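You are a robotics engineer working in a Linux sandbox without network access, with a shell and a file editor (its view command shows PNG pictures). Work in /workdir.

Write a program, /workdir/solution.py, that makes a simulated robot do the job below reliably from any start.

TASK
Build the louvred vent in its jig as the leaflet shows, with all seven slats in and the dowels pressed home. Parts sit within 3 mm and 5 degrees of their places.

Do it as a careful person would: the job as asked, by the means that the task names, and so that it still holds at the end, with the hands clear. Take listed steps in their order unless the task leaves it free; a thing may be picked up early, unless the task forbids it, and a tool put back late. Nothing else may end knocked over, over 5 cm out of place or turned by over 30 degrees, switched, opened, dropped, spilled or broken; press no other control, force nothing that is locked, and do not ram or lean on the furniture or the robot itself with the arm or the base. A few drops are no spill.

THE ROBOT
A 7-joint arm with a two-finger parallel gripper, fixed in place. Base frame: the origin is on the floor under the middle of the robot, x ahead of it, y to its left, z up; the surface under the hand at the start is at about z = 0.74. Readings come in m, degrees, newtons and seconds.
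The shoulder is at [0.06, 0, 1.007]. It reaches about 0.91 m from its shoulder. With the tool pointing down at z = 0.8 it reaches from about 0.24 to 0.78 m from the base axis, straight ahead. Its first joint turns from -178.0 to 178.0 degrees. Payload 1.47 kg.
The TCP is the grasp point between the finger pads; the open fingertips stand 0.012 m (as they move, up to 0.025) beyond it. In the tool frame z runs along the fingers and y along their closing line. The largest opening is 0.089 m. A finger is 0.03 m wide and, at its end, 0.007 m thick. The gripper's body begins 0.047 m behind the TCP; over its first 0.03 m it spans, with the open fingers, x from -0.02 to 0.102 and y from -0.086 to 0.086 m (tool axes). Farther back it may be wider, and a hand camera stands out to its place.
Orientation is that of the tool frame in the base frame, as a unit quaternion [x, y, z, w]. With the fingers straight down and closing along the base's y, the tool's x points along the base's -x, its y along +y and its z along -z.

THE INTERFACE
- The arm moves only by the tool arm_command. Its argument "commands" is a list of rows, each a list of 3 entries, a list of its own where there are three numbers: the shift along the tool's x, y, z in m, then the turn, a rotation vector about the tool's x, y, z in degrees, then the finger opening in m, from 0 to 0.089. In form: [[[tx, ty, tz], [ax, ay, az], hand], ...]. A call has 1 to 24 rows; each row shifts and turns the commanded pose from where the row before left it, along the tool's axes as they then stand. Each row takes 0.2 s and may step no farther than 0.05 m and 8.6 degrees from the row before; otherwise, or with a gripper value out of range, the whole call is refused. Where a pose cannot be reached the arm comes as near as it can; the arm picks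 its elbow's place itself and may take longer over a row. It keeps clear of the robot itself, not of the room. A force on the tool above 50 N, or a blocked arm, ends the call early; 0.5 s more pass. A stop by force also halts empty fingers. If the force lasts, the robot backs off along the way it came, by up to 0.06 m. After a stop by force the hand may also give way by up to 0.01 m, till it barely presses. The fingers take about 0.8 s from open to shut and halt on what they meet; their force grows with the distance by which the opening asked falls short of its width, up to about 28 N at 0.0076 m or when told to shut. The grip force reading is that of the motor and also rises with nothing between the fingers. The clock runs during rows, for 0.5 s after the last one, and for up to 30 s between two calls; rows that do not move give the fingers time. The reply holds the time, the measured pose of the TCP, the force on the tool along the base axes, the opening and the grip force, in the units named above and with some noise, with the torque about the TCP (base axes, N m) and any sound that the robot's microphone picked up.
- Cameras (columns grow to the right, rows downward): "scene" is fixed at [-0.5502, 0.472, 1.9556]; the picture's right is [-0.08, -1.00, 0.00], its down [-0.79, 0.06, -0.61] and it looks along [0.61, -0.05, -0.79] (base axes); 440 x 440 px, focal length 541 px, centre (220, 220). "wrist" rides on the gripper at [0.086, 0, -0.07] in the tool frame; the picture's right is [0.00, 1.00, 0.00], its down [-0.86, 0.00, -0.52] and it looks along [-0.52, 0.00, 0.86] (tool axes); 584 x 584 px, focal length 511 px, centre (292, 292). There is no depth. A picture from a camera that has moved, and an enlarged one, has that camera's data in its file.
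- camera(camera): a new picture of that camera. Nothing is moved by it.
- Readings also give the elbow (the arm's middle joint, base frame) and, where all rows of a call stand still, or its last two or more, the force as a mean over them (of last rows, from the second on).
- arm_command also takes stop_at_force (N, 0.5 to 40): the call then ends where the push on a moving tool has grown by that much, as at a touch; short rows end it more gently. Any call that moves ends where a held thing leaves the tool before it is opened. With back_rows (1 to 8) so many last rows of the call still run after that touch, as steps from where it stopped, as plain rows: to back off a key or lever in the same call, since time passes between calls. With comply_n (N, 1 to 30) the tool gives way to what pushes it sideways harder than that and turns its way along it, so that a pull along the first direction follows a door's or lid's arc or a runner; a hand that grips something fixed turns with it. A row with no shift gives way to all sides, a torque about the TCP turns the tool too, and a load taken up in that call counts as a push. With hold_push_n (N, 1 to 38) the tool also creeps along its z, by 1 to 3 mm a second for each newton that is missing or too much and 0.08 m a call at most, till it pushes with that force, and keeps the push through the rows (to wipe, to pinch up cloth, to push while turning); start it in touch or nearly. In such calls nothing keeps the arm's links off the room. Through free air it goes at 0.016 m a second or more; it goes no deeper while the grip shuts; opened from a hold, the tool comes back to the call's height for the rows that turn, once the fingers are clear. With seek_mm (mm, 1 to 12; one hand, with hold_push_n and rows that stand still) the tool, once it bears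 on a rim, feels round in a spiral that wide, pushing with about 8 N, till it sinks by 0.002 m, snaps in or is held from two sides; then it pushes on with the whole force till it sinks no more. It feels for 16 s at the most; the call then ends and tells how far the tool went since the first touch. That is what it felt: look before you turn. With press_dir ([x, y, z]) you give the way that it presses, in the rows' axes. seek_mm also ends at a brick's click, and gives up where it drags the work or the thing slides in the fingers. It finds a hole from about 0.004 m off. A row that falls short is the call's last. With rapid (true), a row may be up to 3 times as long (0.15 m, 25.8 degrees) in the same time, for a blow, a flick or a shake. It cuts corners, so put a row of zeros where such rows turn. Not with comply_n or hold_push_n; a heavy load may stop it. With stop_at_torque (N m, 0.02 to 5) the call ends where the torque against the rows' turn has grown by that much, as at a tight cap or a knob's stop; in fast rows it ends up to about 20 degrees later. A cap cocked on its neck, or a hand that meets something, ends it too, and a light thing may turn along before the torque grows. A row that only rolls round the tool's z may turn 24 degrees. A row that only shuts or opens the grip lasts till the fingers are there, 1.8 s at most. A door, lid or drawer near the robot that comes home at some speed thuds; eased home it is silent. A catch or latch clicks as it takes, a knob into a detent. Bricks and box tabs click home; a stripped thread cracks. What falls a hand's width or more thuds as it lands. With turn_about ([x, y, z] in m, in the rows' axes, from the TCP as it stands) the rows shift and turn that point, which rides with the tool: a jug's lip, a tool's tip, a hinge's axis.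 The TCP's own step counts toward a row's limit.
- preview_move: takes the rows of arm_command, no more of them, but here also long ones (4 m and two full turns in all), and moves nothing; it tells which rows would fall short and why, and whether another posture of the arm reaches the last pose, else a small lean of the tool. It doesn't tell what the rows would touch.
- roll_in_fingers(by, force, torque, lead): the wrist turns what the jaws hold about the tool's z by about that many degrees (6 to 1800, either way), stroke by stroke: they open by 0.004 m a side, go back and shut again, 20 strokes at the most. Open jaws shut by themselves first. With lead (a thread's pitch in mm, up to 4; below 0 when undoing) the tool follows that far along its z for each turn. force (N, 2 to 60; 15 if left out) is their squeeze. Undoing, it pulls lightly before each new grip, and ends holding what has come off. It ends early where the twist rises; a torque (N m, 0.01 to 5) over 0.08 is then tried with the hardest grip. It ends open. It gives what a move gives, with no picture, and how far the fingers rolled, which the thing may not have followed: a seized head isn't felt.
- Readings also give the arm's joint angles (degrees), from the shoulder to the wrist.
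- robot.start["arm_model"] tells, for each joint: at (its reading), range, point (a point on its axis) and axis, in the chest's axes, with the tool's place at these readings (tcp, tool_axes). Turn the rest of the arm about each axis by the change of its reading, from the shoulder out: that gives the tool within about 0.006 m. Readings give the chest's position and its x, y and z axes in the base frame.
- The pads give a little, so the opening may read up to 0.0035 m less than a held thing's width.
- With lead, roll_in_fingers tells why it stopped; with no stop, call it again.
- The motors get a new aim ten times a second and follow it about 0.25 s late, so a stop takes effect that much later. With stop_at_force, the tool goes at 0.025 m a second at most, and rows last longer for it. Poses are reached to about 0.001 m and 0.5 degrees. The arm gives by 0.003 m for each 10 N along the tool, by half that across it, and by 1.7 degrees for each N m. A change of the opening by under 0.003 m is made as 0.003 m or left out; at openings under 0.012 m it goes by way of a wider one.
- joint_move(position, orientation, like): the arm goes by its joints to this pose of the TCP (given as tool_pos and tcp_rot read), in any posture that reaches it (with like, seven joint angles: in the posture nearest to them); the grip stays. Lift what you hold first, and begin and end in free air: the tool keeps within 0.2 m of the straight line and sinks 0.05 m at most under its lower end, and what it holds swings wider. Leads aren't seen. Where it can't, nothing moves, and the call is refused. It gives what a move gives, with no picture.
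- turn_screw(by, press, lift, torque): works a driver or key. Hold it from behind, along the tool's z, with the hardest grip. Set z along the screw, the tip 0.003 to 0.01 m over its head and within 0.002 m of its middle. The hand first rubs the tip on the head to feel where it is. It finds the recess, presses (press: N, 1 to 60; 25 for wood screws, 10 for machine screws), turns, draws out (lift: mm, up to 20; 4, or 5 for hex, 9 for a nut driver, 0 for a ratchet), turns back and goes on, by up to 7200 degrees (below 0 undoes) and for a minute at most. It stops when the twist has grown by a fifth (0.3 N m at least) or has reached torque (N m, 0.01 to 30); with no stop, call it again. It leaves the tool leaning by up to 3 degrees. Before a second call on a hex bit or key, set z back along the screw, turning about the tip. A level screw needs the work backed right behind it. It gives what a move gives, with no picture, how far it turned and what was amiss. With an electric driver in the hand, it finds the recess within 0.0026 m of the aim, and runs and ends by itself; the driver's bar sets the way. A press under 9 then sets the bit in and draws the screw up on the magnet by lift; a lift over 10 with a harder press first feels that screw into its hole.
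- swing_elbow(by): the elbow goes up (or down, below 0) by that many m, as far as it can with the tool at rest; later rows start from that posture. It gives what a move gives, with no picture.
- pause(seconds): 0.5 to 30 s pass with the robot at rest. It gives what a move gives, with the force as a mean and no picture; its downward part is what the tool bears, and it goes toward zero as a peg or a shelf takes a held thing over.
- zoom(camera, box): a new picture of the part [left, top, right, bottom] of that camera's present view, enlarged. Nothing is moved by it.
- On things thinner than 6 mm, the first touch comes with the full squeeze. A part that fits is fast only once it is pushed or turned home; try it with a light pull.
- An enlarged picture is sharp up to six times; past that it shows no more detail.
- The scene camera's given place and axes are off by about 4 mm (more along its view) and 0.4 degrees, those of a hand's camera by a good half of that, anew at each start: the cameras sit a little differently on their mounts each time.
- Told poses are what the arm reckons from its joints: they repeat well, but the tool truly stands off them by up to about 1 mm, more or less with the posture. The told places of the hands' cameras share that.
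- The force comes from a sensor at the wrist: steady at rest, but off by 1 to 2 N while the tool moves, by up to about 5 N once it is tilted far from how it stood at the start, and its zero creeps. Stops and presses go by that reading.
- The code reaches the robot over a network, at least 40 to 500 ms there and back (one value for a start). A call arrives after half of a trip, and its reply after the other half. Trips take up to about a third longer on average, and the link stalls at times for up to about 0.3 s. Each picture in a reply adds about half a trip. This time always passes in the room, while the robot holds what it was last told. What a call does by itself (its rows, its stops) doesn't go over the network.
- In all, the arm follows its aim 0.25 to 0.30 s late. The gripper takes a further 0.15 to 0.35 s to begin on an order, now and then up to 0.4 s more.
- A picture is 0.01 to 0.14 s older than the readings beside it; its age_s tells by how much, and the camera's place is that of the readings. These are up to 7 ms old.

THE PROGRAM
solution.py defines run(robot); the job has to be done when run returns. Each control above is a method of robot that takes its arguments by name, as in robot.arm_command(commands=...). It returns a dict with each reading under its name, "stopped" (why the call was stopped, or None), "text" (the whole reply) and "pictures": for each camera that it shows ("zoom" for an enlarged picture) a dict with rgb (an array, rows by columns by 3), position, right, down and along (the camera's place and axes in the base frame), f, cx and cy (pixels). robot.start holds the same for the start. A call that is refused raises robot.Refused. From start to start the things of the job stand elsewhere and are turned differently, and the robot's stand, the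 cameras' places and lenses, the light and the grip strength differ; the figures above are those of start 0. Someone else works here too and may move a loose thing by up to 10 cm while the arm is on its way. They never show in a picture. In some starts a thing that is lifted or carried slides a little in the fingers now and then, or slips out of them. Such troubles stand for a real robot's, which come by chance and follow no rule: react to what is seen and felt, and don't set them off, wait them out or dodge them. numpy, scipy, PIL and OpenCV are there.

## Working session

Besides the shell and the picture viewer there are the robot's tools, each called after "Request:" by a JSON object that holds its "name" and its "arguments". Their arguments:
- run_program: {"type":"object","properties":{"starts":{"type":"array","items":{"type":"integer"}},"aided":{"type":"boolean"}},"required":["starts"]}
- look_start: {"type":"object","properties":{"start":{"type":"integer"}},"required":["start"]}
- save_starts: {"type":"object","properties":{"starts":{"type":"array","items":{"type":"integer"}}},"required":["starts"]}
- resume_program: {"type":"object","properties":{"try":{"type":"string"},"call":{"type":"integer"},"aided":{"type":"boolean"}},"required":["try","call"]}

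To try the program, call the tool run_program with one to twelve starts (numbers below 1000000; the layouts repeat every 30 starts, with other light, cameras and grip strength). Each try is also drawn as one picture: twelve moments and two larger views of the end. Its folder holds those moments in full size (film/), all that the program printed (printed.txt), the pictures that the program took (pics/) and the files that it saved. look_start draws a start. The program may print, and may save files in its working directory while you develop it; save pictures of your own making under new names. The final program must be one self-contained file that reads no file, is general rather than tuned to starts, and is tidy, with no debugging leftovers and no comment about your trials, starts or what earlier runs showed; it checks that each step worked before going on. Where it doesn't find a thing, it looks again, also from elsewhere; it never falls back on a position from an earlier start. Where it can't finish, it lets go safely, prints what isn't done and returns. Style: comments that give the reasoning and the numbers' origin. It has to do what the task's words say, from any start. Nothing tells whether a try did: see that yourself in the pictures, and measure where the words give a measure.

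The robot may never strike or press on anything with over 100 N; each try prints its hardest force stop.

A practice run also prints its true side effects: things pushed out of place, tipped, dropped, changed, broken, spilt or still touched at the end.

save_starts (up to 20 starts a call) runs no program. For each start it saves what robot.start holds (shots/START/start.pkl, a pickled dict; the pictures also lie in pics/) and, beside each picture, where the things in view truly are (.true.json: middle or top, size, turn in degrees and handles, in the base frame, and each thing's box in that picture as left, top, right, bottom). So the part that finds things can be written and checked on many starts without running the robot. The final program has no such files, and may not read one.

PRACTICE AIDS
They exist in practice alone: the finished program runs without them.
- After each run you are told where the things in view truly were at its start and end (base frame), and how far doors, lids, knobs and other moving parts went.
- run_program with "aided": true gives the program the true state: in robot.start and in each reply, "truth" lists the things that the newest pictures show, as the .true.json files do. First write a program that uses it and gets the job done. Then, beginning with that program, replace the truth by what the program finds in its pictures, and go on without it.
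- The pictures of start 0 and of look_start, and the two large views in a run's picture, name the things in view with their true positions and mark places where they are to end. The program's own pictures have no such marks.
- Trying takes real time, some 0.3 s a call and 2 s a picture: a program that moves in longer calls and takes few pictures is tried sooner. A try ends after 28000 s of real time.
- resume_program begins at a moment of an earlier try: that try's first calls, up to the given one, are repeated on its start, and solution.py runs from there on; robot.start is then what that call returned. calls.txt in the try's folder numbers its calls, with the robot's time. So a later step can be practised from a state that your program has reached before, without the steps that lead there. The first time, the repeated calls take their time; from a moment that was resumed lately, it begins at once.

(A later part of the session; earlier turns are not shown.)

```bash
cd /workdir; cat src/c_eyes.py src/d_parts.py
```

```text
# ---------------------------------------------------------------------------- seeing

# Mixes of red, green and blue in which a thing stands out as brighter than what is round it.
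WOOD = [(1.0, 0.0, -1.0)]             # any wood against the grey bench, the dark plate or its own shaded side
RED = [(1.4, -1.4, 0.0)]              # the frame's red wood, also against pale wood
PALE = WOOD + [(-0.9, 1.5, 0.0)]      # pale wood, also against red wood
LIT = [(0.7, 0.1, -0.35)]              # the lit top of a slat, even where the picture is overexposed
YELLOW = [(0.0, 1.6, -1.6)]
BRIGHT = [(0.3, 0.4, 0.3)]
DARK = [(-0.4, -0.5, -0.4)]
CONTRAST = 25.0            # a step of this many grey levels is more than grain or a soft shadow


def shade_gain(brightness):
    """An edge in the shade is weaker by as much as the light is."""
    return 120 / np.clip(brightness, 50, 120)


def edge_points(a, b, out, face, back, spacing):
    """Rows of (point, direction, way out of the thing, normal to face the eye, normal to face away)."""
    length = np.linalg.norm(b - a)
    count = max(1, round(length / spacing))
    return [[a + (b - a) * (i + 0.5) / count, (b - a) / length, out, face, back] for i in range(count)]


def face_edges(outline, z, spacing=0.003):
    """The rim of a level face: anticlockwise round the material, clockwise round a hole in it."""
    corners, up = np.c_[outline, np.full(len(outline), z)], np.array([0, 0, 1.0])
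    return np.array([row for a, b in zip(corners, np.roll(corners, -1, 0))
                     for row in edge_points(a, b, np.cross(b - a, up) / np.linalg.norm(b - a), up, -up, spacing)])


def rectangle(x, y):
    return np.array([(x[0], y[0]), (x[1], y[0]), (x[1], y[1]), (x[0], y[1])])


def hole_edges(x, y, z, radius):
    angles = -np.linspace(0, 2 * np.pi, 20, endpoint=False)
    return face_edges(np.c_[np.cos(angles), np.sin(angles)] * radius / np.cos(np.pi / 20) + (x, y), z, radius)


def hull_edges(corners, spacing=0.003):
    """The edges of a convex body; each counts only while it lies on the body's outline."""
    hull, rows = ConvexHull(corners), []
    normals = hull.equations[:, :3]
    for i, triangle in enumerate(hull.simplices):
        for k, j in enumerate(hull.neighbors[i]):
            if normals[i] @ normals[j] < 0.9999:
                a, b = corners[np.delete(triangle, k)]
                rows += edge_points(a, b, normals[i] + normals[j], normals[i], normals[j], spacing)
    return np.array(rows)


def crosswise(edges):
    return np.abs(edges[:, 1, 0]) < 0.75


def balanced(edges, times):
    """Only a long thing's few crosswise edges tell its place along itself, so they are counted several times."""
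    return np.repeat(edges, np.where(crosswise(edges), times, 1), 0)


def moved(T, edges):
    edges = edges @ T[:3, :3].T
    edges[:, 0] += T[:3, 3]
    return edges


class Camera:
    """Holds how a camera truly sits against its told place, and the gains that undo its colour cast."""

    def __init__(self):
        self.error, self.gain = np.eye(4), np.ones(3)


class Picture:
    def __init__(self, data, camera):
        axes = np.array([data['right'], data['down'], data['along']]).T
        self.told = pose(Rotation.from_matrix(axes).as_matrix(), data['position'])
        self.camera, self.f = camera, data['f']
        self.middle = np.array([data['cx'], data['cy']]) - 0.5
        self.rgb = data['rgb'].astype(np.float32)

    @property
    def pose(self):
        return self.told @ self.camera.error

    @property
    def tool(self):
        """The wrist camera's place is told more finely than the tool's."""
        return self.told @ inv(WRIST_CAMERA)

    def pixels(self, points):
        p = apply(inv(self.pose), points)
        return self.middle + self.f * p[..., :2] / np.maximum(p[..., 2:], 1e-3)

    def cover(self, boxes, margin):
        """Blank out what these boxes hide."""
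        for B, half in boxes:
            points = box_outline([(B, half + margin)], 0.01)
            points = points[apply(inv(self.pose), points)[:, 2] > 0.005]
            if len(points) > 2:
                cv2.fillConvexPoly(self.rgb, cv2.convexHull(self.pixels(points).round().astype(np.int32)), (np.nan,) * 3)

    def sample(self, points, tint):
        """The tint's mixes at an array (rows by columns) of points in the room; NaN where they are not seen."""
        uv = np.clip(self.pixels(points), -9, 9999).astype(np.float32)
        return cv2.remap(self.rgb, uv, None, cv2.INTER_LINEAR, borderValue=(np.nan,) * 3) @ np.float32(
            tint * self.camera.gain).T

    def profiles(self, edges, offsets, tint, screens):
        """For each edge point in view, how far the tint drops at these offsets across the edge."""
        eye = self.pose[:3, 3]
        point, along, out, face, back = edges.transpose(1, 0, 2)
        distance = np.linalg.norm(point - eye, axis=1)
        ray = (point - eye) / distance[:, None]
        across = np.cross(along, ray)
        size = np.linalg.norm(across, axis=1)
        uv = self.pixels(point)
        seen = (((face * ray).sum(1) < 0) & ((back * ray).sum(1) >= 0) & (size > 0.25)
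                & ((uv > 0) & (uv < self.rgb.shape[1])).all(1))
        seen[seen] = ~hidden(eye, point[seen] - 1.5 * MM * ray[seen], screens)
        if not seen.any():
            return np.empty((0, 3)), np.empty((0, 3)), np.empty(0), np.empty((0, len(offsets)))
        across = (across * (np.sign((across * out).sum(1)) / np.maximum(size, 1e-9))[:, None])[seen]
        point, along, pixel = point[seen], along[seen], distance[seen] / self.f
        step = offsets[1] - offsets[0]
        blur = max(1.0, 0.8 * np.median(pixel) / step)
        pad = int(3 * blur + 0.5)
        line = point[:, None] + (offsets[0] + step * np.arange(-pad, len(offsets) + pad))[:, None] * across[:, None]
        values = np.mean([self.sample(line + k * 0.5 * MM * along[:, None], [*tint, *BRIGHT]) for k in (-1, 0, 1)], 0)
        drop = -gaussian_filter1d(values[..., :-1], blur, 1, order=1, truncate=3).min(2) * blur * np.sqrt(2 * np.pi)
        drop = (drop * shade_gain(maximum_filter1d(np.nan_to_num(values[..., -1]), 2 * pad + 1)))[:, pad:-pad]
        keep = np.isfinite(drop[:, len(offsets) // 2])
        return point[keep], across[keep], pixel[keep], np.nan_to_num(drop[keep])


def fit(edges, guess, pictures, spread, tint=WOOD, screens=(), camera_spread=None):
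    """Lay a thing's edges on the pictures.

    spread is how far the guess may be off along (m) and about (degrees) its own axes. With
    camera_spread the camera's mounting is adjusted as well. Returns the pose, the share of the
    edge points in view that lie on a clear edge, and their number.
    """
    to_radians = np.repeat([1, np.pi / 180], 3)
    sigma = np.r_[spread * to_radians, camera_spread * to_radians if camera_spread else np.zeros(6)]
    camera, mounting = pictures[0].camera, pictures[0].camera.error
    lever = np.linalg.norm(edges[:, 0], axis=1).max()
    reach = np.clip(2.5 * max(sigma[:3].max(), sigma[3:6].max() * lever, 2 * sigma[6:9].max()), 3 * MM, 0.03)
    draws = np.random.default_rng(0).normal(size=(1500, 12)) * (np.arange(1500) > 0)[:, None]
    x, T, scatter = np.zeros(12), guess, 1.0   # x counts in spreads
    reaches = [reach]
    while reaches[-1] > 2.5 * MM:
        reaches.append(reaches[-1] / 2)
    for stage, reach in enumerate(reaches + reaches[-1:] * 2):
        offsets = np.linspace(-reach, reach, 41)
        slopes, pixels, drops = [], [], []
        for picture in pictures:
            point, across, pixel, drop = picture.profiles(moved(T, edges), offsets, tint, screens)
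            twists = [np.c_[across @ F[:3, :3], np.cross(point - F[:3, 3], across) @ F[:3, :3]]
                      for F in (T, picture.pose)]
            slopes.append(np.c_[twists[0], -twists[1]] * sigma)
            pixels.append(pixel)
            drops.append(drop)
        slope, pixel, drop = np.vstack(slopes), np.concatenate(pixels), np.vstack(drops)
        if len(drop) < 8:
            camera.error = mounting
            return guess, 0.0, 0
        rows, step = np.arange(len(drop)), offsets[1] - offsets[0]
        change = np.zeros(12)
        if stage < len(reaches) - 1:
            # Far from the answer the nearest edge may be the wrong one, so try many poses first.
            reward = np.pad(gaussian_filter1d(np.tanh(drop / CONTRAST), 1.5), ((0, 0), (1, 1)))
            some = rows[::1 + len(rows) // 500]
            trials = draws * scatter
            at = np.clip(np.rint(trials @ slope[some].T / step).astype(int) + 21, 0, 42)
            change = trials[np.argmax(reward[some, at].mean(1) - 0.002 * ((x + trials) ** 2).sum(1))]
            scatter /= 2
        expected = slope @ change
        near = np.maximum(reach / 5, 1.5 * pixel)
        peaks = np.pad((drop[:, 1:-1] >= drop[:, :-2]) & (drop[:, 1:-1] > drop[:, 2:]), ((0, 0), (1, 1)))
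        merit = peaks * np.maximum(drop, 0) * np.exp(-0.5 * ((offsets - expected[:, None]) / near[:, None]) ** 2)
        at = np.clip(merit.argmax(1), 1, 39)
        before, top, after = (drop[rows, at + k] for k in (-1, 0, 1))
        found = offsets[at] + step * np.clip(0.5 * (after - before) / np.maximum(2 * top - before - after, 1e-6), -1, 1)
        clear = peaks[rows, at] * np.tanh(np.maximum(top, 0) / (2 * CONTRAST)) ** 2
        noise = np.maximum(0.6 * pixel, reach / 12)
        for _ in range(4):
            # Neighbours along an edge share their errors, so ten points count as one.
            weight = clear / (1 + ((found - slope @ change) / noise) ** 2) ** 2 / noise ** 2 / 10
            change = np.linalg.solve(slope.T @ (weight[:, None] * slope) + np.eye(12), slope.T @ (weight * found) - x)
        x += change
        T, camera.error = guess @ nudge(x[:6] * sigma[:6]), mounting @ nudge(x[6:] * sigma[6:])
    on_edge = (clear > 0.1) & (np.abs(found - slope @ change) < np.maximum(1.2 * pixel, 0.5 * MM))
    return T, on_edge.mean(), int(on_edge.sum())


def fit_closely(edges, guess, picture, spread, tint, screens=()):
    """Like fit, but None unless the crosswise edges agree too; the long ones match anywhere along a thing."""
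    T, share, count = fit(edges, guess, [picture], spread, tint, screens)
    _, ends_share, _ = fit(edges[crosswise(edges)], T, [picture], np.zeros(6), tint, screens)
    return T if share > 0.4 and count > 20 and ends_share > 0.35 else None


class Grain:
    """The marks on a thing's top, noted while it lies at a known place, to know it by in later pictures."""

    def __init__(self, picture, T, half):
        x, y = np.meshgrid(*(np.arange(-h + 0.5 * MM, h - 0.5 * MM, 0.4 * MM) for h in half[:2]))
        points = np.dstack([x, y, np.full(x.shape, half[2])])
        marks = self.marks(picture, picture.pixels(apply(T, points)))
        clear = np.abs(np.nan_to_num(marks)) > np.nanmedian(np.abs(marks))
        self.points, self.values = points[clear].astype(np.float32), marks[clear]

    @staticmethod
    @functools.lru_cache(2)
    def relief(picture):
        """The fine detail alone, which shade and colour cast leave as it is."""
        grey = np.log(picture.rgb.sum(2) + 30)
        return np.tanh((cv2.GaussianBlur(grey, (5, 5), 1.0) - cv2.GaussianBlur(grey, (11, 11), 2.5)) / 0.015)

    def marks(self, picture, pixels):
        return cv2.remap(self.relief(picture), np.clip(pixels, -9, 9999).astype(np.float32), None, cv2.INTER_LINEAR,
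                         borderValue=np.nan)

    def locate(self, picture, guess, pivot):
        """Its pose, if it has at most slid along its x and z and swivelled about the pivot, and how well it matches."""
        rng, spread = np.random.default_rng(0), np.array([0.005, 0.0003, 0.009, 8])
        trials = np.vstack([rng.normal(size=(count, 4)) * [size, 1, size, size]
                            for count, size in ((6000, 1), (2000, 0.35), (500, 0.08))])
        in_view = np.isfinite(self.marks(picture, picture.pixels(apply(guess, self.points[:, None]))))[:, 0]
        some = rng.permutation(np.nonzero(in_view)[0])[:700]
        (x, y, z), values = (self.points[some] - np.float32(pivot)).T, self.values[some]
        if len(some) < 100:
            return guess, 0.0
        for scatter in (0.1, 0.07, 0.05, 0.03, 0.02, 0.01, 0):
            along, across, up, swivel = np.float32(trials * spread).T[..., None]
            c, s = np.cos(np.radians(swivel)), np.sin(np.radians(swivel))
            points = np.dstack([c * x + s * z + along, y + across, c * z - s * x + up])
            marks = self.marks(picture, picture.pixels(apply(guess @ shift(*pivot), points)))
            seen, marks = np.isfinite(marks), np.nan_to_num(marks)
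            match = marks @ values / np.sqrt(((marks ** 2).sum(1) + 5) * (seen @ values ** 2 + 5))
            order = np.argsort(-match)
            trials = np.repeat(trials[order[:50]], 20, 0)
            # Half of the new trials step along differences of good ones, which follows a narrow ridge.
            trials[1::2] += rng.normal(size=(500, 4)) * scatter * np.array([1, 4, 1, 1])
            trials[2::2] += (rng.permutation(trials) - rng.permutation(trials))[2::2] * 0.7
        along, across, up, swivel = trials[0] * spread
        return guess @ shift(*pivot) @ shift(along, 0, up) @ turn('y', swivel) @ shift(*-pivot), match[order[0]]


class Plan:
    """The pictures laid on one level. Edges at that height agree in all of them; others smear."""

    def __init__(self, pictures, frame, x, y, cell, tint=WOOD):
        self.frame, self.cell = frame @ shift(x[0], y[0]), cell
        columns, rows = np.meshgrid(np.arange(0, x[1] - x[0], cell), np.arange(0, y[1] - y[0], cell))
        points = apply(self.frame, np.dstack([columns, rows, 0 * rows]))
        self.slope, views = np.zeros((2,) + rows.shape, np.float32), np.zeros(rows.shape, np.float32)
        for picture in pictures:
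            image = cv2.GaussianBlur(picture.sample(points, tint[:1])[..., 0], (3, 3), 0.7)
            slope = np.array([cv2.Sobel(image, cv2.CV_32F, 1, 0), cv2.Sobel(image, cv2.CV_32F, 0, 1)]) / 3
            size = np.hypot(*slope) + 1e-3
            views += np.isfinite(size)
            self.slope += np.nan_to_num(slope / size * np.tanh(size / (1.5 * CONTRAST)))
        self.slope /= np.maximum(views, 1)

    def search(self, edges, turns, count):
        """The best places of a face's rim, as (score, pose); the poses lie in the plan's level."""
        half = int(np.linalg.norm(edges[:, 0, :2], axis=1).max() / self.cell) + 4
        size = [cv2.getOptimalDFTSize(n + half) for n in self.slope.shape[1:]]
        spectra = scipy.fft.rfft2(self.slope, size)
        best, best_turn = np.full(self.slope.shape[1:], -1.0), np.zeros(self.slope.shape[1:])
        for degrees in turns:
            turned = moved(turn('z', degrees), edges)
            column, row = np.rint(-turned[:, 0, :2] / self.cell).astype(int).T
            stencil = np.zeros([2] + size, np.float32)
            for axis in (0, 1):
                np.add.at(stencil[axis], (row, column), -turned[:, 2, axis] / len(edges))
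            score = scipy.fft.irfft2((spectra * scipy.fft.rfft2(stencil)).sum(0), size)[:len(best), :best.shape[1]]
            best_turn[score > best] = degrees
            best = np.maximum(best, score)
        rows, columns = np.nonzero(best == cv2.dilate(best, np.ones((7, 7))))
        order = np.argsort(-best[rows, columns])[:count]
        return [(best[r, c], self.frame @ flat(c * self.cell, r * self.cell, 0, best_turn[r, c]))
                for r, c in zip(rows[order], columns[order])]


# ---------------------------------------------------------------------------- the kit
# All sizes were measured in close pictures of the parts. A part's frame lies in its middle, with
# x along its length, y across its thickness and z up as it is built in.

PLATE = 0.012                                  # the jig's plate above the bench
JAMB_Y = 0.082                                 # a jamb's middle; the jig leaves it 1 mm each way
SOCKET_X = 0.131                               # the dovetail sockets
MOUTHS = -0.114 + 0.031 * np.arange(7)         # where the grooves break through a jamb's top
HOLE_X, HOLE_Y, HOLE_DEPTH = 0.105, 0.0036, 0.017
SLOTS = 0.031 * np.arange(-3, 4)               # the slat block's slots
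SLOT_FLOOR = 0.008                             # how high a slat stands in its slot
HALF_TURNS = [np.eye(4), turn('z', 180), turn('x', 180), turn('y', 180)]


def chamfered(half, by):
    return np.vstack([CORNERS * (np.array(half) - by * (1 - np.eye(3)[axis])) for axis in range(3)])


def mirrored(edges, axis):
    return edges * (1 - 2 * np.eye(3)[axis])


def all_corners(edges):
    edges = np.vstack([edges, mirrored(edges, 0)])
    return np.vstack([edges, mirrored(edges, 1)])


def jamb_top(side):
    """The top of the left jamb (side 1, its grooves face -y) or of its mirror image."""
    notches = [(x, 0.00545, 0.00545) for x in MOUTHS] + [(x, 0.0059, 0.0078) for x in (-SOCKET_X, SOCKET_X)]
    outline = [(0.15, -0.012), (0.15, 0.012), (-0.15, 0.012), (-0.15, -0.012)]
    for x, mouth, back in sorted(notches):
        outline += [(x - mouth, -0.012), (x - back, -0.005), (x + back, -0.005), (x + mouth, -0.012)]
    edges = np.vstack([face_edges(outline, 0.023)] + [hole_edges(x, HOLE_Y, 0.023, 0.0052) for x in (-HOLE_X, HOLE_X)])
    return edges if side > 0 else mirrored(edges, 1)


def rail_top():
    """The tails and their shoulders are tapered by 1.5 mm, so the top face is that much smaller."""
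    end = np.array([(0.0681, -0.009), (0.0681, -0.0034), (0.0751, -0.0057), (0.0751, 0.0057), (0.0681, 0.0034),
                    (0.0681, 0.009)])
    return face_edges(np.vstack([end, -end]), 0.023, 0.002)


def sides(corners):
    """A body's outline without that of its top face."""
    edges = hull_edges(corners)
    return edges[edges[:, 3, 2] < 0.99]


def dowel_corners():
    angles = np.linspace(0, 2 * np.pi, 16, endpoint=False)
    return np.array([(end * x, radius * np.cos(a), radius * np.sin(a)) for a in angles for end in (-1, 1)
                     for x, radius in ((0.016, 0.0033), (0.0142, 0.005))])


class Kind:
    def __init__(self, name, count, half, edges, red, twins=HALF_TURNS):
        self.name, self.count, self.half, self.edges, self.red = name, count, np.array(half), edges, red
        self.tint = RED if red else PALE
        self.close = balanced(edges, 2)   # the edges for close pictures
        self.twins = twins    # the turns after which it is the same again
        self.points = box_outline([(np.eye(4), self.half)], 0.006)


JAMB_HALF, RAIL_HALF, SLAT_HALF = (0.15, 0.012, 0.023), (0.0766, 0.009, 0.023), (0.0765, 0.0035, 0.025)
STRIP_HALF = (0.15, 0.017, 0.007)
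JAMBS = {side: Kind(name, 1, JAMB_HALF, np.vstack([jamb_top(side), sides(CORNERS * JAMB_HALF)]), True, twins=[np.eye(4)])
         for side, name in ((1, 'left jamb'), (-1, 'right jamb'))}
RAIL = Kind('end rail', 2, RAIL_HALF, np.vstack([rail_top(), sides(np.vstack([
    CORNERS * half for half in ((0.0681, 0.009, 0.023), (0.0696, 0.009, 0.019), (0.0751, 0.0057, 0.023),
                                (0.0766, 0.0072, 0.019))]))]), True)
STRIP = Kind('cover strip', 2, STRIP_HALF, np.vstack(
    [face_edges(rectangle((-0.15, 0.15), (-0.017, 0.017)), 0.007), sides(CORNERS * STRIP_HALF)]
    + [hole_edges(x, 0, 0.007, 0.0054) for x in (-HOLE_X, HOLE_X)]), True)
SLAT = Kind('slat', 7, SLAT_HALF, hull_edges(chamfered(SLAT_HALF, 1.3 * MM), 0.002), False)
SLAT.tint = LIT + PALE
SLAT_TOP = SLAT.edges[SLAT.edges[:, 0, 2] > 0.018]   # what shows of it between its neighbours
SLAT.close = balanced(SLAT_TOP[np.abs(SLAT_TOP[:, 1, 2]) < 0.9], 8)
DOWEL = Kind('dowel', 4, (0.016, 0.005, 0.005), hull_edges(dowel_corners(), 0.001), False)
SLAT_BLOCK = Kind('slat block', 1, (0.045, 0.108, 0.012), hull_edges(CORNERS * (0.045, 0.108, 0.012)), False)
DOWEL_BLOCK = Kind('dowel block', 1, (0.075, 0.02, 0.01), hull_edges(CORNERS * (0.075, 0.02, 0.01)), False)
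KINDS = [*JAMBS.values(), RAIL, SLAT, DOWEL, STRIP, SLAT_BLOCK, DOWEL_BLOCK]

# The jig: side blocks, and end stops with a filler between the jambs. Its screw heads lie flush
# with the blocks and look the same from all sides, so they serve to measure the camera's mounting.
JIG_BOXES = ([box((-0.165, 0.165), (-0.110, 0.110), (-PLATE, 0))]
             + [box((a * 0.080, a * 0.140), (b * 0.095, b * 0.113), (0, 0.0135)) for a in (-1, 1) for b in (-1, 1)]
             + [box((a * 0.151, a * 0.167), (-0.099, 0.099), (0, 0.0135)) for a in (-1, 1)]
             + [box((a * 0.140, a * 0.151), (-0.069, 0.069), (0, 0.0135)) for a in (-1, 1)])
END_STOP = np.array([(0.140, -0.069), (0.151, -0.069), (0.151, -0.099), (0.167, -0.099), (0.167, 0.099),
                     (0.151, 0.099), (0.151, 0.069), (0.140, 0.069)])
JIG_RIMS = np.vstack([face_edges(END_STOP, 0), face_edges(-END_STOP, 0),
                      all_corners(face_edges(rectangle((0.080, 0.140), (0.095, 0.113)), 0))])
JIG_RIM_Z = 0.012
JIG_SCREWS = all_corners(np.vstack([hole_edges(x, y, 0.0135, 0.0034) for x, y in ((0.159, 0.082), (0.110, 0.104))]))

JIG_WOOD = np.array([205, 180, 135])   # the end stops' colour, to which the pictures are balanced

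# The jig is fixed to a bench in a corner of the room. In the jig's frame, as measured in pictures from above:
BENCH = ((-0.205, 0.485), (-0.62, 0.62))
WALLS = [box((0.49, 0.7), (-0.8, 1.2), (0, 0.9)), box((-0.8, 0.5), (-0.8, -0.63), (0, 0.9))]
AREA = ((-0.28, 0.48), (-0.62, 0.66))   # where to search; things may stick out over the free edges

# The leaflet is an A3 sheet on an easel; its frame lies in the middle of its foot, x to the back.
SHEET = turn('y', -60)
LEAFLET_EDGES = moved(SHEET, face_edges(rectangle((0, 0.3), (-0.21, 0.21)), 0))
LEAFLET_BOXES = (placed(SHEET, [box((0, 0.305), (-0.212, 0.212), (-0.01, 0.002))])
                 + [box((0.15, 0.2), (-0.212, 0.212), (-0.004, 0.265)), box((0, 0.2), (-0.212, 0.212), (-0.004, 0.004))])
```

```bash
cd /workdir; cat src/e_find.py src/f_plan.py
```

```text
# ---------------------------------------------------------------------------- finding things

class Thing:
    def __init__(self, kind, T):
        self.kind, self.pose = kind, T

    @property
    def boxes(self):
        return [(self.pose, self.kind.half)]

    def overlaps(self, boxes):
        core = self.kind.points * (1 - 2 * MM / self.kind.half)
        axis = np.outer(np.linspace(-0.9, 0.9, 40), self.kind.half * [1, 0, 0])
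        return gap(apply(self.pose, np.vstack([core, axis])), boxes) < -0.5 * MM


def boxes_of(things):
    return [B for thing in things for B in thing.boxes]


def wood_share(kind, T, pictures):
    """How much of the top has this kind's colour: (R - G) / (R + G) is 0.21 to 0.24 in red wood, 0.06 to 0.16 in pale."""
    u, v = np.meshgrid(np.linspace(-0.9, 0.9, 30), [-0.3, 0, 0.3])
    points = apply(T, np.dstack([u, v, np.ones_like(u)]) * kind.half)
    red, green, blue = np.vstack([picture.sample(points, np.eye(3)).reshape(-1, 3) for picture in pictures]).T + 1
    redness = (red - green) / (red + green)
    right = ((red - blue) / (red + blue) > 0.15) & ((redness > 0.185) == kind.red)
    right |= red > 250 * pictures[0].camera.gain[0]   # overexposed, so the colour does not tell
    return right[np.isfinite(red)].mean() if np.isfinite(red).any() else 0.0


def find_jig(pictures, level, shoulder):
    """The jig anywhere in reach, to a centimetre or so, or None."""
    plan = Plan(pictures, shift(z=level + PLATE + JIG_RIM_Z), (-0.3, 0.9), (-0.85, 0.85), 0.004, YELLOW)
    (score, T), = plan.search(JIG_RIMS, range(0, 180, 2), 1)
    if score < 0.42:   # other things reach about 0.35, the jig 0.55 and more
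        return None
    away = T[:3, 0] @ (T[:3, 3] - shoulder) > 0
    return T @ turn('z', 0 if away else 180) @ shift(z=-JIG_RIM_Z)


def find_leaflet(pictures, bench, area):
    """Its foot shows as a long bright edge just above the bench; so does the bench's front, which is left out."""
    foot = face_edges(rectangle((0, 0.1), (-0.21, 0.21)), 0)
    plan = Plan(pictures, bench @ shift(z=0.004), (0, area[0][1]), area[1], 0.003, BRIGHT)
    fits = [fit(LEAFLET_EDGES, T, pictures, [0.004, 0.012, 0.001, 0, 0.5, 1], BRIGHT)
            for _, T in plan.search(foot[foot[:, 0, 0] < 0.01], np.arange(-60, 61, 1.0), 8)]
    T, share, _ = max(fits, key=lambda result: result[1])
    return T if share > 0.55 else None


def jamb_like(T, pictures, spread):
    """Which jamb this is and which way round: only the right guess has its groove mouths on edges."""
    guesses = []
    for (side, kind), flip in itertools.product(JAMBS.items(), (0, 180)):
        placing, share, _ = fit(kind.edges, T @ turn('z', flip), pictures, spread, kind.tint)
        x, y, z = kind.edges[:, 0].T
        mouths = kind.edges[(np.abs(x) < 0.121) & (np.abs(y * side + 0.008) < 0.0035) & (z > 0.022)]
        guesses.append((share + fit(mouths, placing, pictures, np.zeros(6), kind.tint)[1], kind, placing, share))
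    return max(guesses, key=lambda guess: guess[0])[1:]


def candidates(kind, pictures, bench, area, height):
    """(score, thing) for what looks like this kind, standing with its middle at this height."""
    half = kind.half
    rim_z = 0 if kind is DOWEL else half[2] - (0.7 * MM if kind is SLAT else 0)
    rim = face_edges(rectangle((-half[0], half[0]), (-half[1], half[1])), 0, 0.002)
    step = min(10, np.degrees(0.0035 / half[:2].max()))
    plan = Plan(pictures, bench @ shift(z=height + rim_z), *area, 0.002, kind.tint)
    for score, T in plan.search(rim, np.arange(0, 180, step), 40):
        T = T @ shift(z=-rim_z)
        if score > 0.42 and wood_share(kind, T, pictures) > 0.8:
            yield score, Thing(kind, T)


def find_slat_block(slats, pictures, bench):
    """While it holds slats they hide much of it, so try it under them, slot by slot."""
    fits = []
    for slot in SLOTS:
        T = slats[0].pose @ shift(y=-slot)
        T[2, 3] = bench[2, 3] + SLAT_BLOCK.half[2]
        inside = sum(abs(apply(inv(T), slat.pose[:3, 3])[1]) < SLAT_BLOCK.half[1] for slat in slats)
        T, share, _ = fit(SLAT_BLOCK.edges, T, pictures, [0.002, 0.001, 0, 0, 0, 0.5], WOOD, boxes_of(slats))
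        fits.append((inside + share, T))
    return Thing(SLAT_BLOCK, max(fits, key=lambda result: result[0])[1])


def find_things(pictures, bench, area, wanted, taken):
    """The loose things on the bench. wanted tells how many of each kind; taken are boxes where none can be."""
    found, wanted = [], dict(wanted)
    for kinds in ((JAMBS[1], STRIP, RAIL), (SLAT, DOWEL_BLOCK, SLAT_BLOCK), (DOWEL,)):
        options = [option for kind in kinds for option in
                   candidates(kind, pictures, bench, area, kind.half[2] + (SLOT_FLOOR if kind is SLAT else 0))]
        for score, thing in sorted(options, key=lambda option: -option[0]):
            kind = thing.kind
            others = [other for other in found if {kind, other.kind} != {SLAT, SLAT_BLOCK}]
            if thing.overlaps(taken + boxes_of(others)):
                continue
            spread = [2 * MM, 2 * MM, 0, 0, 0, np.degrees(1.5 * MM / kind.half[:2].max())]
            if kind in JAMBS.values():
                thing.kind, thing.pose, share = jamb_like(thing.pose, pictures, spread)
            else:
                edges = SLAT_TOP if kind is SLAT else kind.edges
                thing.pose, share, _ = fit(edges, thing.pose, pictures, spread, kind.tint, taken + boxes_of(found))
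            # Look-alikes reach 0.8 among the red things and 1.2 among the pale; the real ones 1.2 and 1.35 or more.
            if wanted[thing.kind] and score + share > (1.0 if kind.red else 1.28):
                wanted[thing.kind] -= 1
                found.append(thing)
        slats = [thing for thing in found if thing.kind is SLAT]
        if slats and wanted[SLAT_BLOCK]:
            found.append(find_slat_block(slats, pictures, bench))
            wanted[SLAT_BLOCK] = 0
    return found


# ---------------------------------------------------------------------------- planning

PAD = 0.016          # half the width of a pad
SPARE = 0.010        # the fingers come in this much wider than a part
LET_GO = 0.006       # and open by this much to let go of it
ROOM = 0.0015        # the least gap between the hand and anything else


class Room:
    """What the hand has to keep clear of: things and walls as boxes, and the bench under them."""

    def __init__(self, things, walls, level):
        self.boxes, self.walls, self.level = things + walls, walls, level
        self.points = box_outline(things, 0.006)

    def gap(self, T, hand):
        corners = apply(inv(T), self.points)
        corners = corners[((corners > hand.points.min(0) - 0.02) & (corners < hand.points.max(0) + 0.02)).all(1)]
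        return min(gap(apply(T, hand.points), self.boxes), gap(corners, hand.boxes) if len(corners) else 1)

    def clear(self, T, hand):
        """The gap for work at T. The bench's height is known best, and a wall has to leave room to open and turn."""
        if hand.lowest(T) < self.level or gap(apply(T, BODY_POINTS), self.walls) < 0.04:
            return -1
        return self.gap(T, hand)


class Grip:
    """A way to hold a thing, with the pads' lowest corner `depth` under its top.

    The hand is turned by `yaw` against the thing; at 0 the fingers close along its y and the camera is
    on its +x side. The pads lie `offset` from its middle toward the camera's side. `lean` tips the fingers
    that way, which lifts the camera. `cost` ranks the grips of one kind.
    """

    def __init__(self, half, cost, offset, lean, depth, yaw):
        self.cost, self.width = cost, 2 * half[0 if yaw % 180 else 1]
        self.loose = max(self.width + LET_GO, 0.0125)   # narrower openings go by way of a wider one
        a = np.radians(lean)
        tips = shift(offset + PAD * np.cos(a) * np.clip(lean / 45, -1, 1), 0, half[2] - depth + PAD * abs(np.sin(a)))
        self.tool = turn('z', yaw) @ tips @ DOWN @ turn('y', lean) @ shift(z=-tip(self.width))
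        self.pivot = apply(turn('z', yaw), (offset, 0, half[2] - depth / 2))


def grips(half, choices, yaws=(0, 180)):
    """choices are (cost, offset, lean, depth) in mm and degrees."""
    return [Grip(half, cost, offset * MM, lean, depth * MM, yaw) for cost, offset, lean, depth in choices for yaw in yaws]


def carrying(half, offsets, depths):
    """Grips that only have to carry a thing; the best is upright, deep and over the middle."""
    return grips(half, [(abs(offset) / max(offsets) + abs(lean) / 30 + i / 2, offset, lean, depth)
                        for offset in sorted({*offsets, *(-offset for offset in offsets)})
                        for i, depth in enumerate(depths) for lean in (0, 15, -15, 30, -30, 45, 60)])


# A dowel close by the jig, or far off and lying crosswise, can only be taken by its ends.
CARRYING_GRIPS = {
    **{kind: carrying(kind.half, (0, 30, 60, 90), (28, 18)) for kind in JAMBS.values()},
    RAIL: carrying(RAIL.half, (0, 20, 40, 58), (28, 14)),
    SLAT: carrying(SLAT.half, (0, 25, 50), (18,)),
    DOWEL: carrying(DOWEL.half, (0, 9), (9.2,)) + grips(DOWEL.half, [(1.2, offset, 0, 9.2) for offset in (21, -21)]) + grips(
        DOWEL.half, [(0.8, 0, 0, 9.2), (1.1, 11, 0, 9.2), (1.1, -11, 0, 9.2), (1.4, 2, 20, 9.2), (1.4, -2, -20, 9.2),
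                     (1.8, 0, 33, 9.2), (2.3, 0, 45, 9.2), (2.8, 2, 60, 9.2)], yaws=(90, 270)),
    STRIP: carrying(STRIP.half, (0, 40, 80), (11.5,)),
}

# A strip too far off for any grip is raked in: the open fingers lean over it and come down behind it.
RAKES = grips(STRIP.half, [(lean / 30, 41, lean, 10.5) for lean in (25, 35, 45, 55)], yaws=(90, 270))

# Grips for building in. The camera sees about 80 mm ahead of the pads, so rails, slats and strips
# are held such that an end or a hole is in view. A lying dowel is taken by one end with the hand
# leaning 60 degrees, which leaves it leaning 30 degrees the other way once the dowel stands up.
FITTING_GRIPS = {
    **{kind: CARRYING_GRIPS[kind] for kind in JAMBS.values()},
    RAIL: grips(RAIL.half, [(cost + i / 2, offset, lean, depth) for i, depth in enumerate((28, 20)) for cost, offset, lean
                            in ((0, 0, 15), (0.4, 15, 0), (0.6, 0, 30), (1.2, 35, -12), (1.5, -10, 45))]),
    SLAT: grips(SLAT.half, [(lean / 50 + abs(aside) / 20, max(0, 12 - lean) + aside, lean, 13 + lean / 10)
                            for lean in (0, 15, 23, 30, 35, 40, 50, 60) for aside in (0, 15, -15)[:2 + (lean > 20)]]),
    DOWEL: grips(DOWEL.half, [(abs(lean - 60) / 10, -7, lean, 9.2) for lean in (60, 55, 63)]),
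    STRIP: grips(STRIP.half, [(abs(offset) / 50 + lean / 50, offset, lean, 11.5) for offset, lean in
                              ((40, 0), (65, 0), (90, 0), (22, 15), (45, 15), (8, 30), (35, 30))]),
}


class Seat:
    """Where a part belongs. It goes in along the frame's -z and first meets its guides `travel` before home.

    `lies` are its possible poses in that frame. The hand takes it in at least to `least` before
    home, and at most to `most`, with a push of no more than `push`.
    """

    def __init__(self, name, kind, frame, lies, travel, least=0.0, most=0.0, push=14):
        self.name, self.kind, self.frame, self.lies = name, kind, frame, lies
        self.travel, self.least, self.most, self.push = travel, least, most, push

    def backed(self, T, by):
        return shift(*self.frame[:3, 2] * by) @ T

    def error(self, T):
        """How far a part at T is from home: along the way in, across it, and in degrees."""
        offset = apply(inv(self.frame), T[:3, 3])
        if self.kind is DOWEL:
            angle = np.degrees(np.arccos(min(1, abs(T[:3, 0] @ self.frame[:3, 2]))))
        else:
            angle = min(apart(self.frame @ self.lies[0] @ twin, T)[1] for twin in self.kind.twins)
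        return offset[2], np.linalg.norm(offset[:2]), angle


class Planner:
    def __init__(self, kinematics):
        self.kinematics = kinematics

    def posture(self, T, room):
        """Joint angles for T with the forearm clear of the room, or None."""
        q = self.kinematics.solve(T)
        if q is None or gap(self.kinematics.link_points(q), room.boxes) < 0.05:
            return None
        return q

    def stand(self, T, room, hand):
        """The cost of having the hand at T, coming from above, and the posture there."""
        q = self.posture(T, room)
        if q is None or self.kinematics.solve_from(raised(T, 0.03), q) is None:
            return np.inf, None
        least = min(room.clear(raised(T, by), hand) for by in (0, 0.01, 0.025))
        if least < ROOM:
            return np.inf, None
        return self.kinematics.strain(q) + max(0, 0.006 - least) / 0.004, q

    def lookout(self, T, room):
        """A pose 65 mm over T for the open hand, a little aside where reach or room ask for it; or None."""
        inward = self.kinematics.bearing(T[:3, 3]) + 180
        for by, way in [(0, 0), *itertools.product((0.02, 0.04), (0, 45, -45, 90, -90, 180))]:
            over = shift(*by * turn('z', inward + way)[:3, 0]) @ raised(T, 0.065)
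            if self.posture(over, room) is not None and room.gap(over, bare_hand(OPEN)) > 0.012:
                return over
        return None

    def release(self, seat, T, room, grip):
        """How far before home the hand has to let go, T being its pose with the part at home."""
        for short in np.arange(seat.most, seat.least + 1e-6, 1.5 * MM):
            if room.clear(seat.backed(T, short), bare_hand(grip.loose)) >= ROOM:
                return short
        return None

    def takes(self, thing, choices, room):
        """(cost, grip, posture) for each grip that the hand can take on the thing, by the grips' rank."""
        for grip in sorted(choices, key=lambda grip: grip.cost):
            T = thing.pose @ grip.tool
            cost, q = self.stand(T, room, bare_hand(grip.width + SPARE))
            if q is not None and self.lookout(T, room) is not None:
                yield grip.cost + cost, grip, q

    def transfer(self, takes, seat, room):
        """The best (cost, grip, lie) to bring a thing to the seat, or None."""
        best, best_cost = None, np.inf
        for take_cost, grip, start in takes:
            if grip.cost >= best_cost:
                break
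            for lie in seat.lies:
                T = seat.frame @ lie @ grip.tool
                q = self.posture(seat.backed(T, seat.least), room) if take_cost < best_cost else None
                if q is None:
                    continue
                cost = take_cost + self.kinematics.strain(q) + abs(q[6] - start[6]) / 400
                if cost >= best_cost or self.kinematics.solve_from(raised(seat.backed(T, seat.travel), 0.04), q) is None:
                    continue
                short = self.release(seat, T, room, grip)
                if short is not None and cost + (short - seat.most) / 0.006 < best_cost:
                    best_cost = cost + (short - seat.most) / 0.006
                    best = best_cost, grip, lie
        return best

    def lifted(self, T, q, by):
        """T raised by that much, or by as much of it as the joints allow, and the posture there."""
        for lift in np.linspace(by, 0, 5)[:4 * (by > 0)]:
            solved = self.kinematics.solve_from(raised(T, lift), q)
            if solved is not None:
                return raised(T, lift), solved
        return T, q

    def leg(self, start, goal, room, hand, height):
        """Up, across in an even sweep of the joints, and down, at the lowest clear level `height` or more above the bench.

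        start and goal are (pose, posture). Returns the poses on the way, or None.
        """
        kinematics = self.kinematics
        for level in room.level + height + np.array([0, 0.015, 0.03, 0.05, 0.08, 0.12, 0.17, 0.22]):
            (A, qa), (B, qb) = (self.lifted(T, q, level - hand.lowest(T)) for T, q in (start, goal))
            count = int(max(np.abs(qb - qa).max() / 6.5, apart(A, B)[0] / 0.035, apart(A, B)[1] / 7.5)) + 1
            sweep = []
            for q in np.linspace(qa, qb, count + 1)[1:-1]:
                T = kinematics.forward(q)[0]
                T, q = self.lifted(T, q, level - hand.lowest(T))
                if (room.gap(T, hand) < 0.012 or hand.lowest(T) < room.level + 0.03
                        or gap(kinematics.link_points(q), room.boxes) < 0.045):
                    break
                sweep.append(T)
            else:
                if count == 1 or min(room.gap(T, hand) for T in (A, B)) > 0.008:
                    # The arm lags its aim and would cut the corners without a still row at each.
                    return [A, A] * int(A is not start[0]) + sweep + [B, B] * int(B is not goal[0]) + [goal[0]]
        return None

    def drawn_in(self, T):
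        """The hand at T's bearing and at an easy reach, fingers down, as (pose, posture)."""
        shoulder = self.kinematics.shoulder
        T = flat(*shoulder[:2], max(T[2, 3], shoulder[2] - 0.1), self.kinematics.bearing(T[:3, 3])) @ shift(0.4) @ DOWN
        return T, self.kinematics.solve(T)

    def route(self, start, goal, room, hand, height):
        """Poses from start to goal, both (pose, posture). A far end may need the hand drawn in to pass the leaflet."""
        for vias in ([], [start], [goal], [start, goal]):
            stops = [start] + [self.drawn_in(T) for T, _ in vias] + [goal]
            if all(q is not None for _, q in stops):
                legs = [self.leg(a, b, room, hand, height) for a, b in zip(stops, stops[1:])]
                if all(legs):
                    return sum(legs, [])
        raise Trouble('no clear way was found')
```

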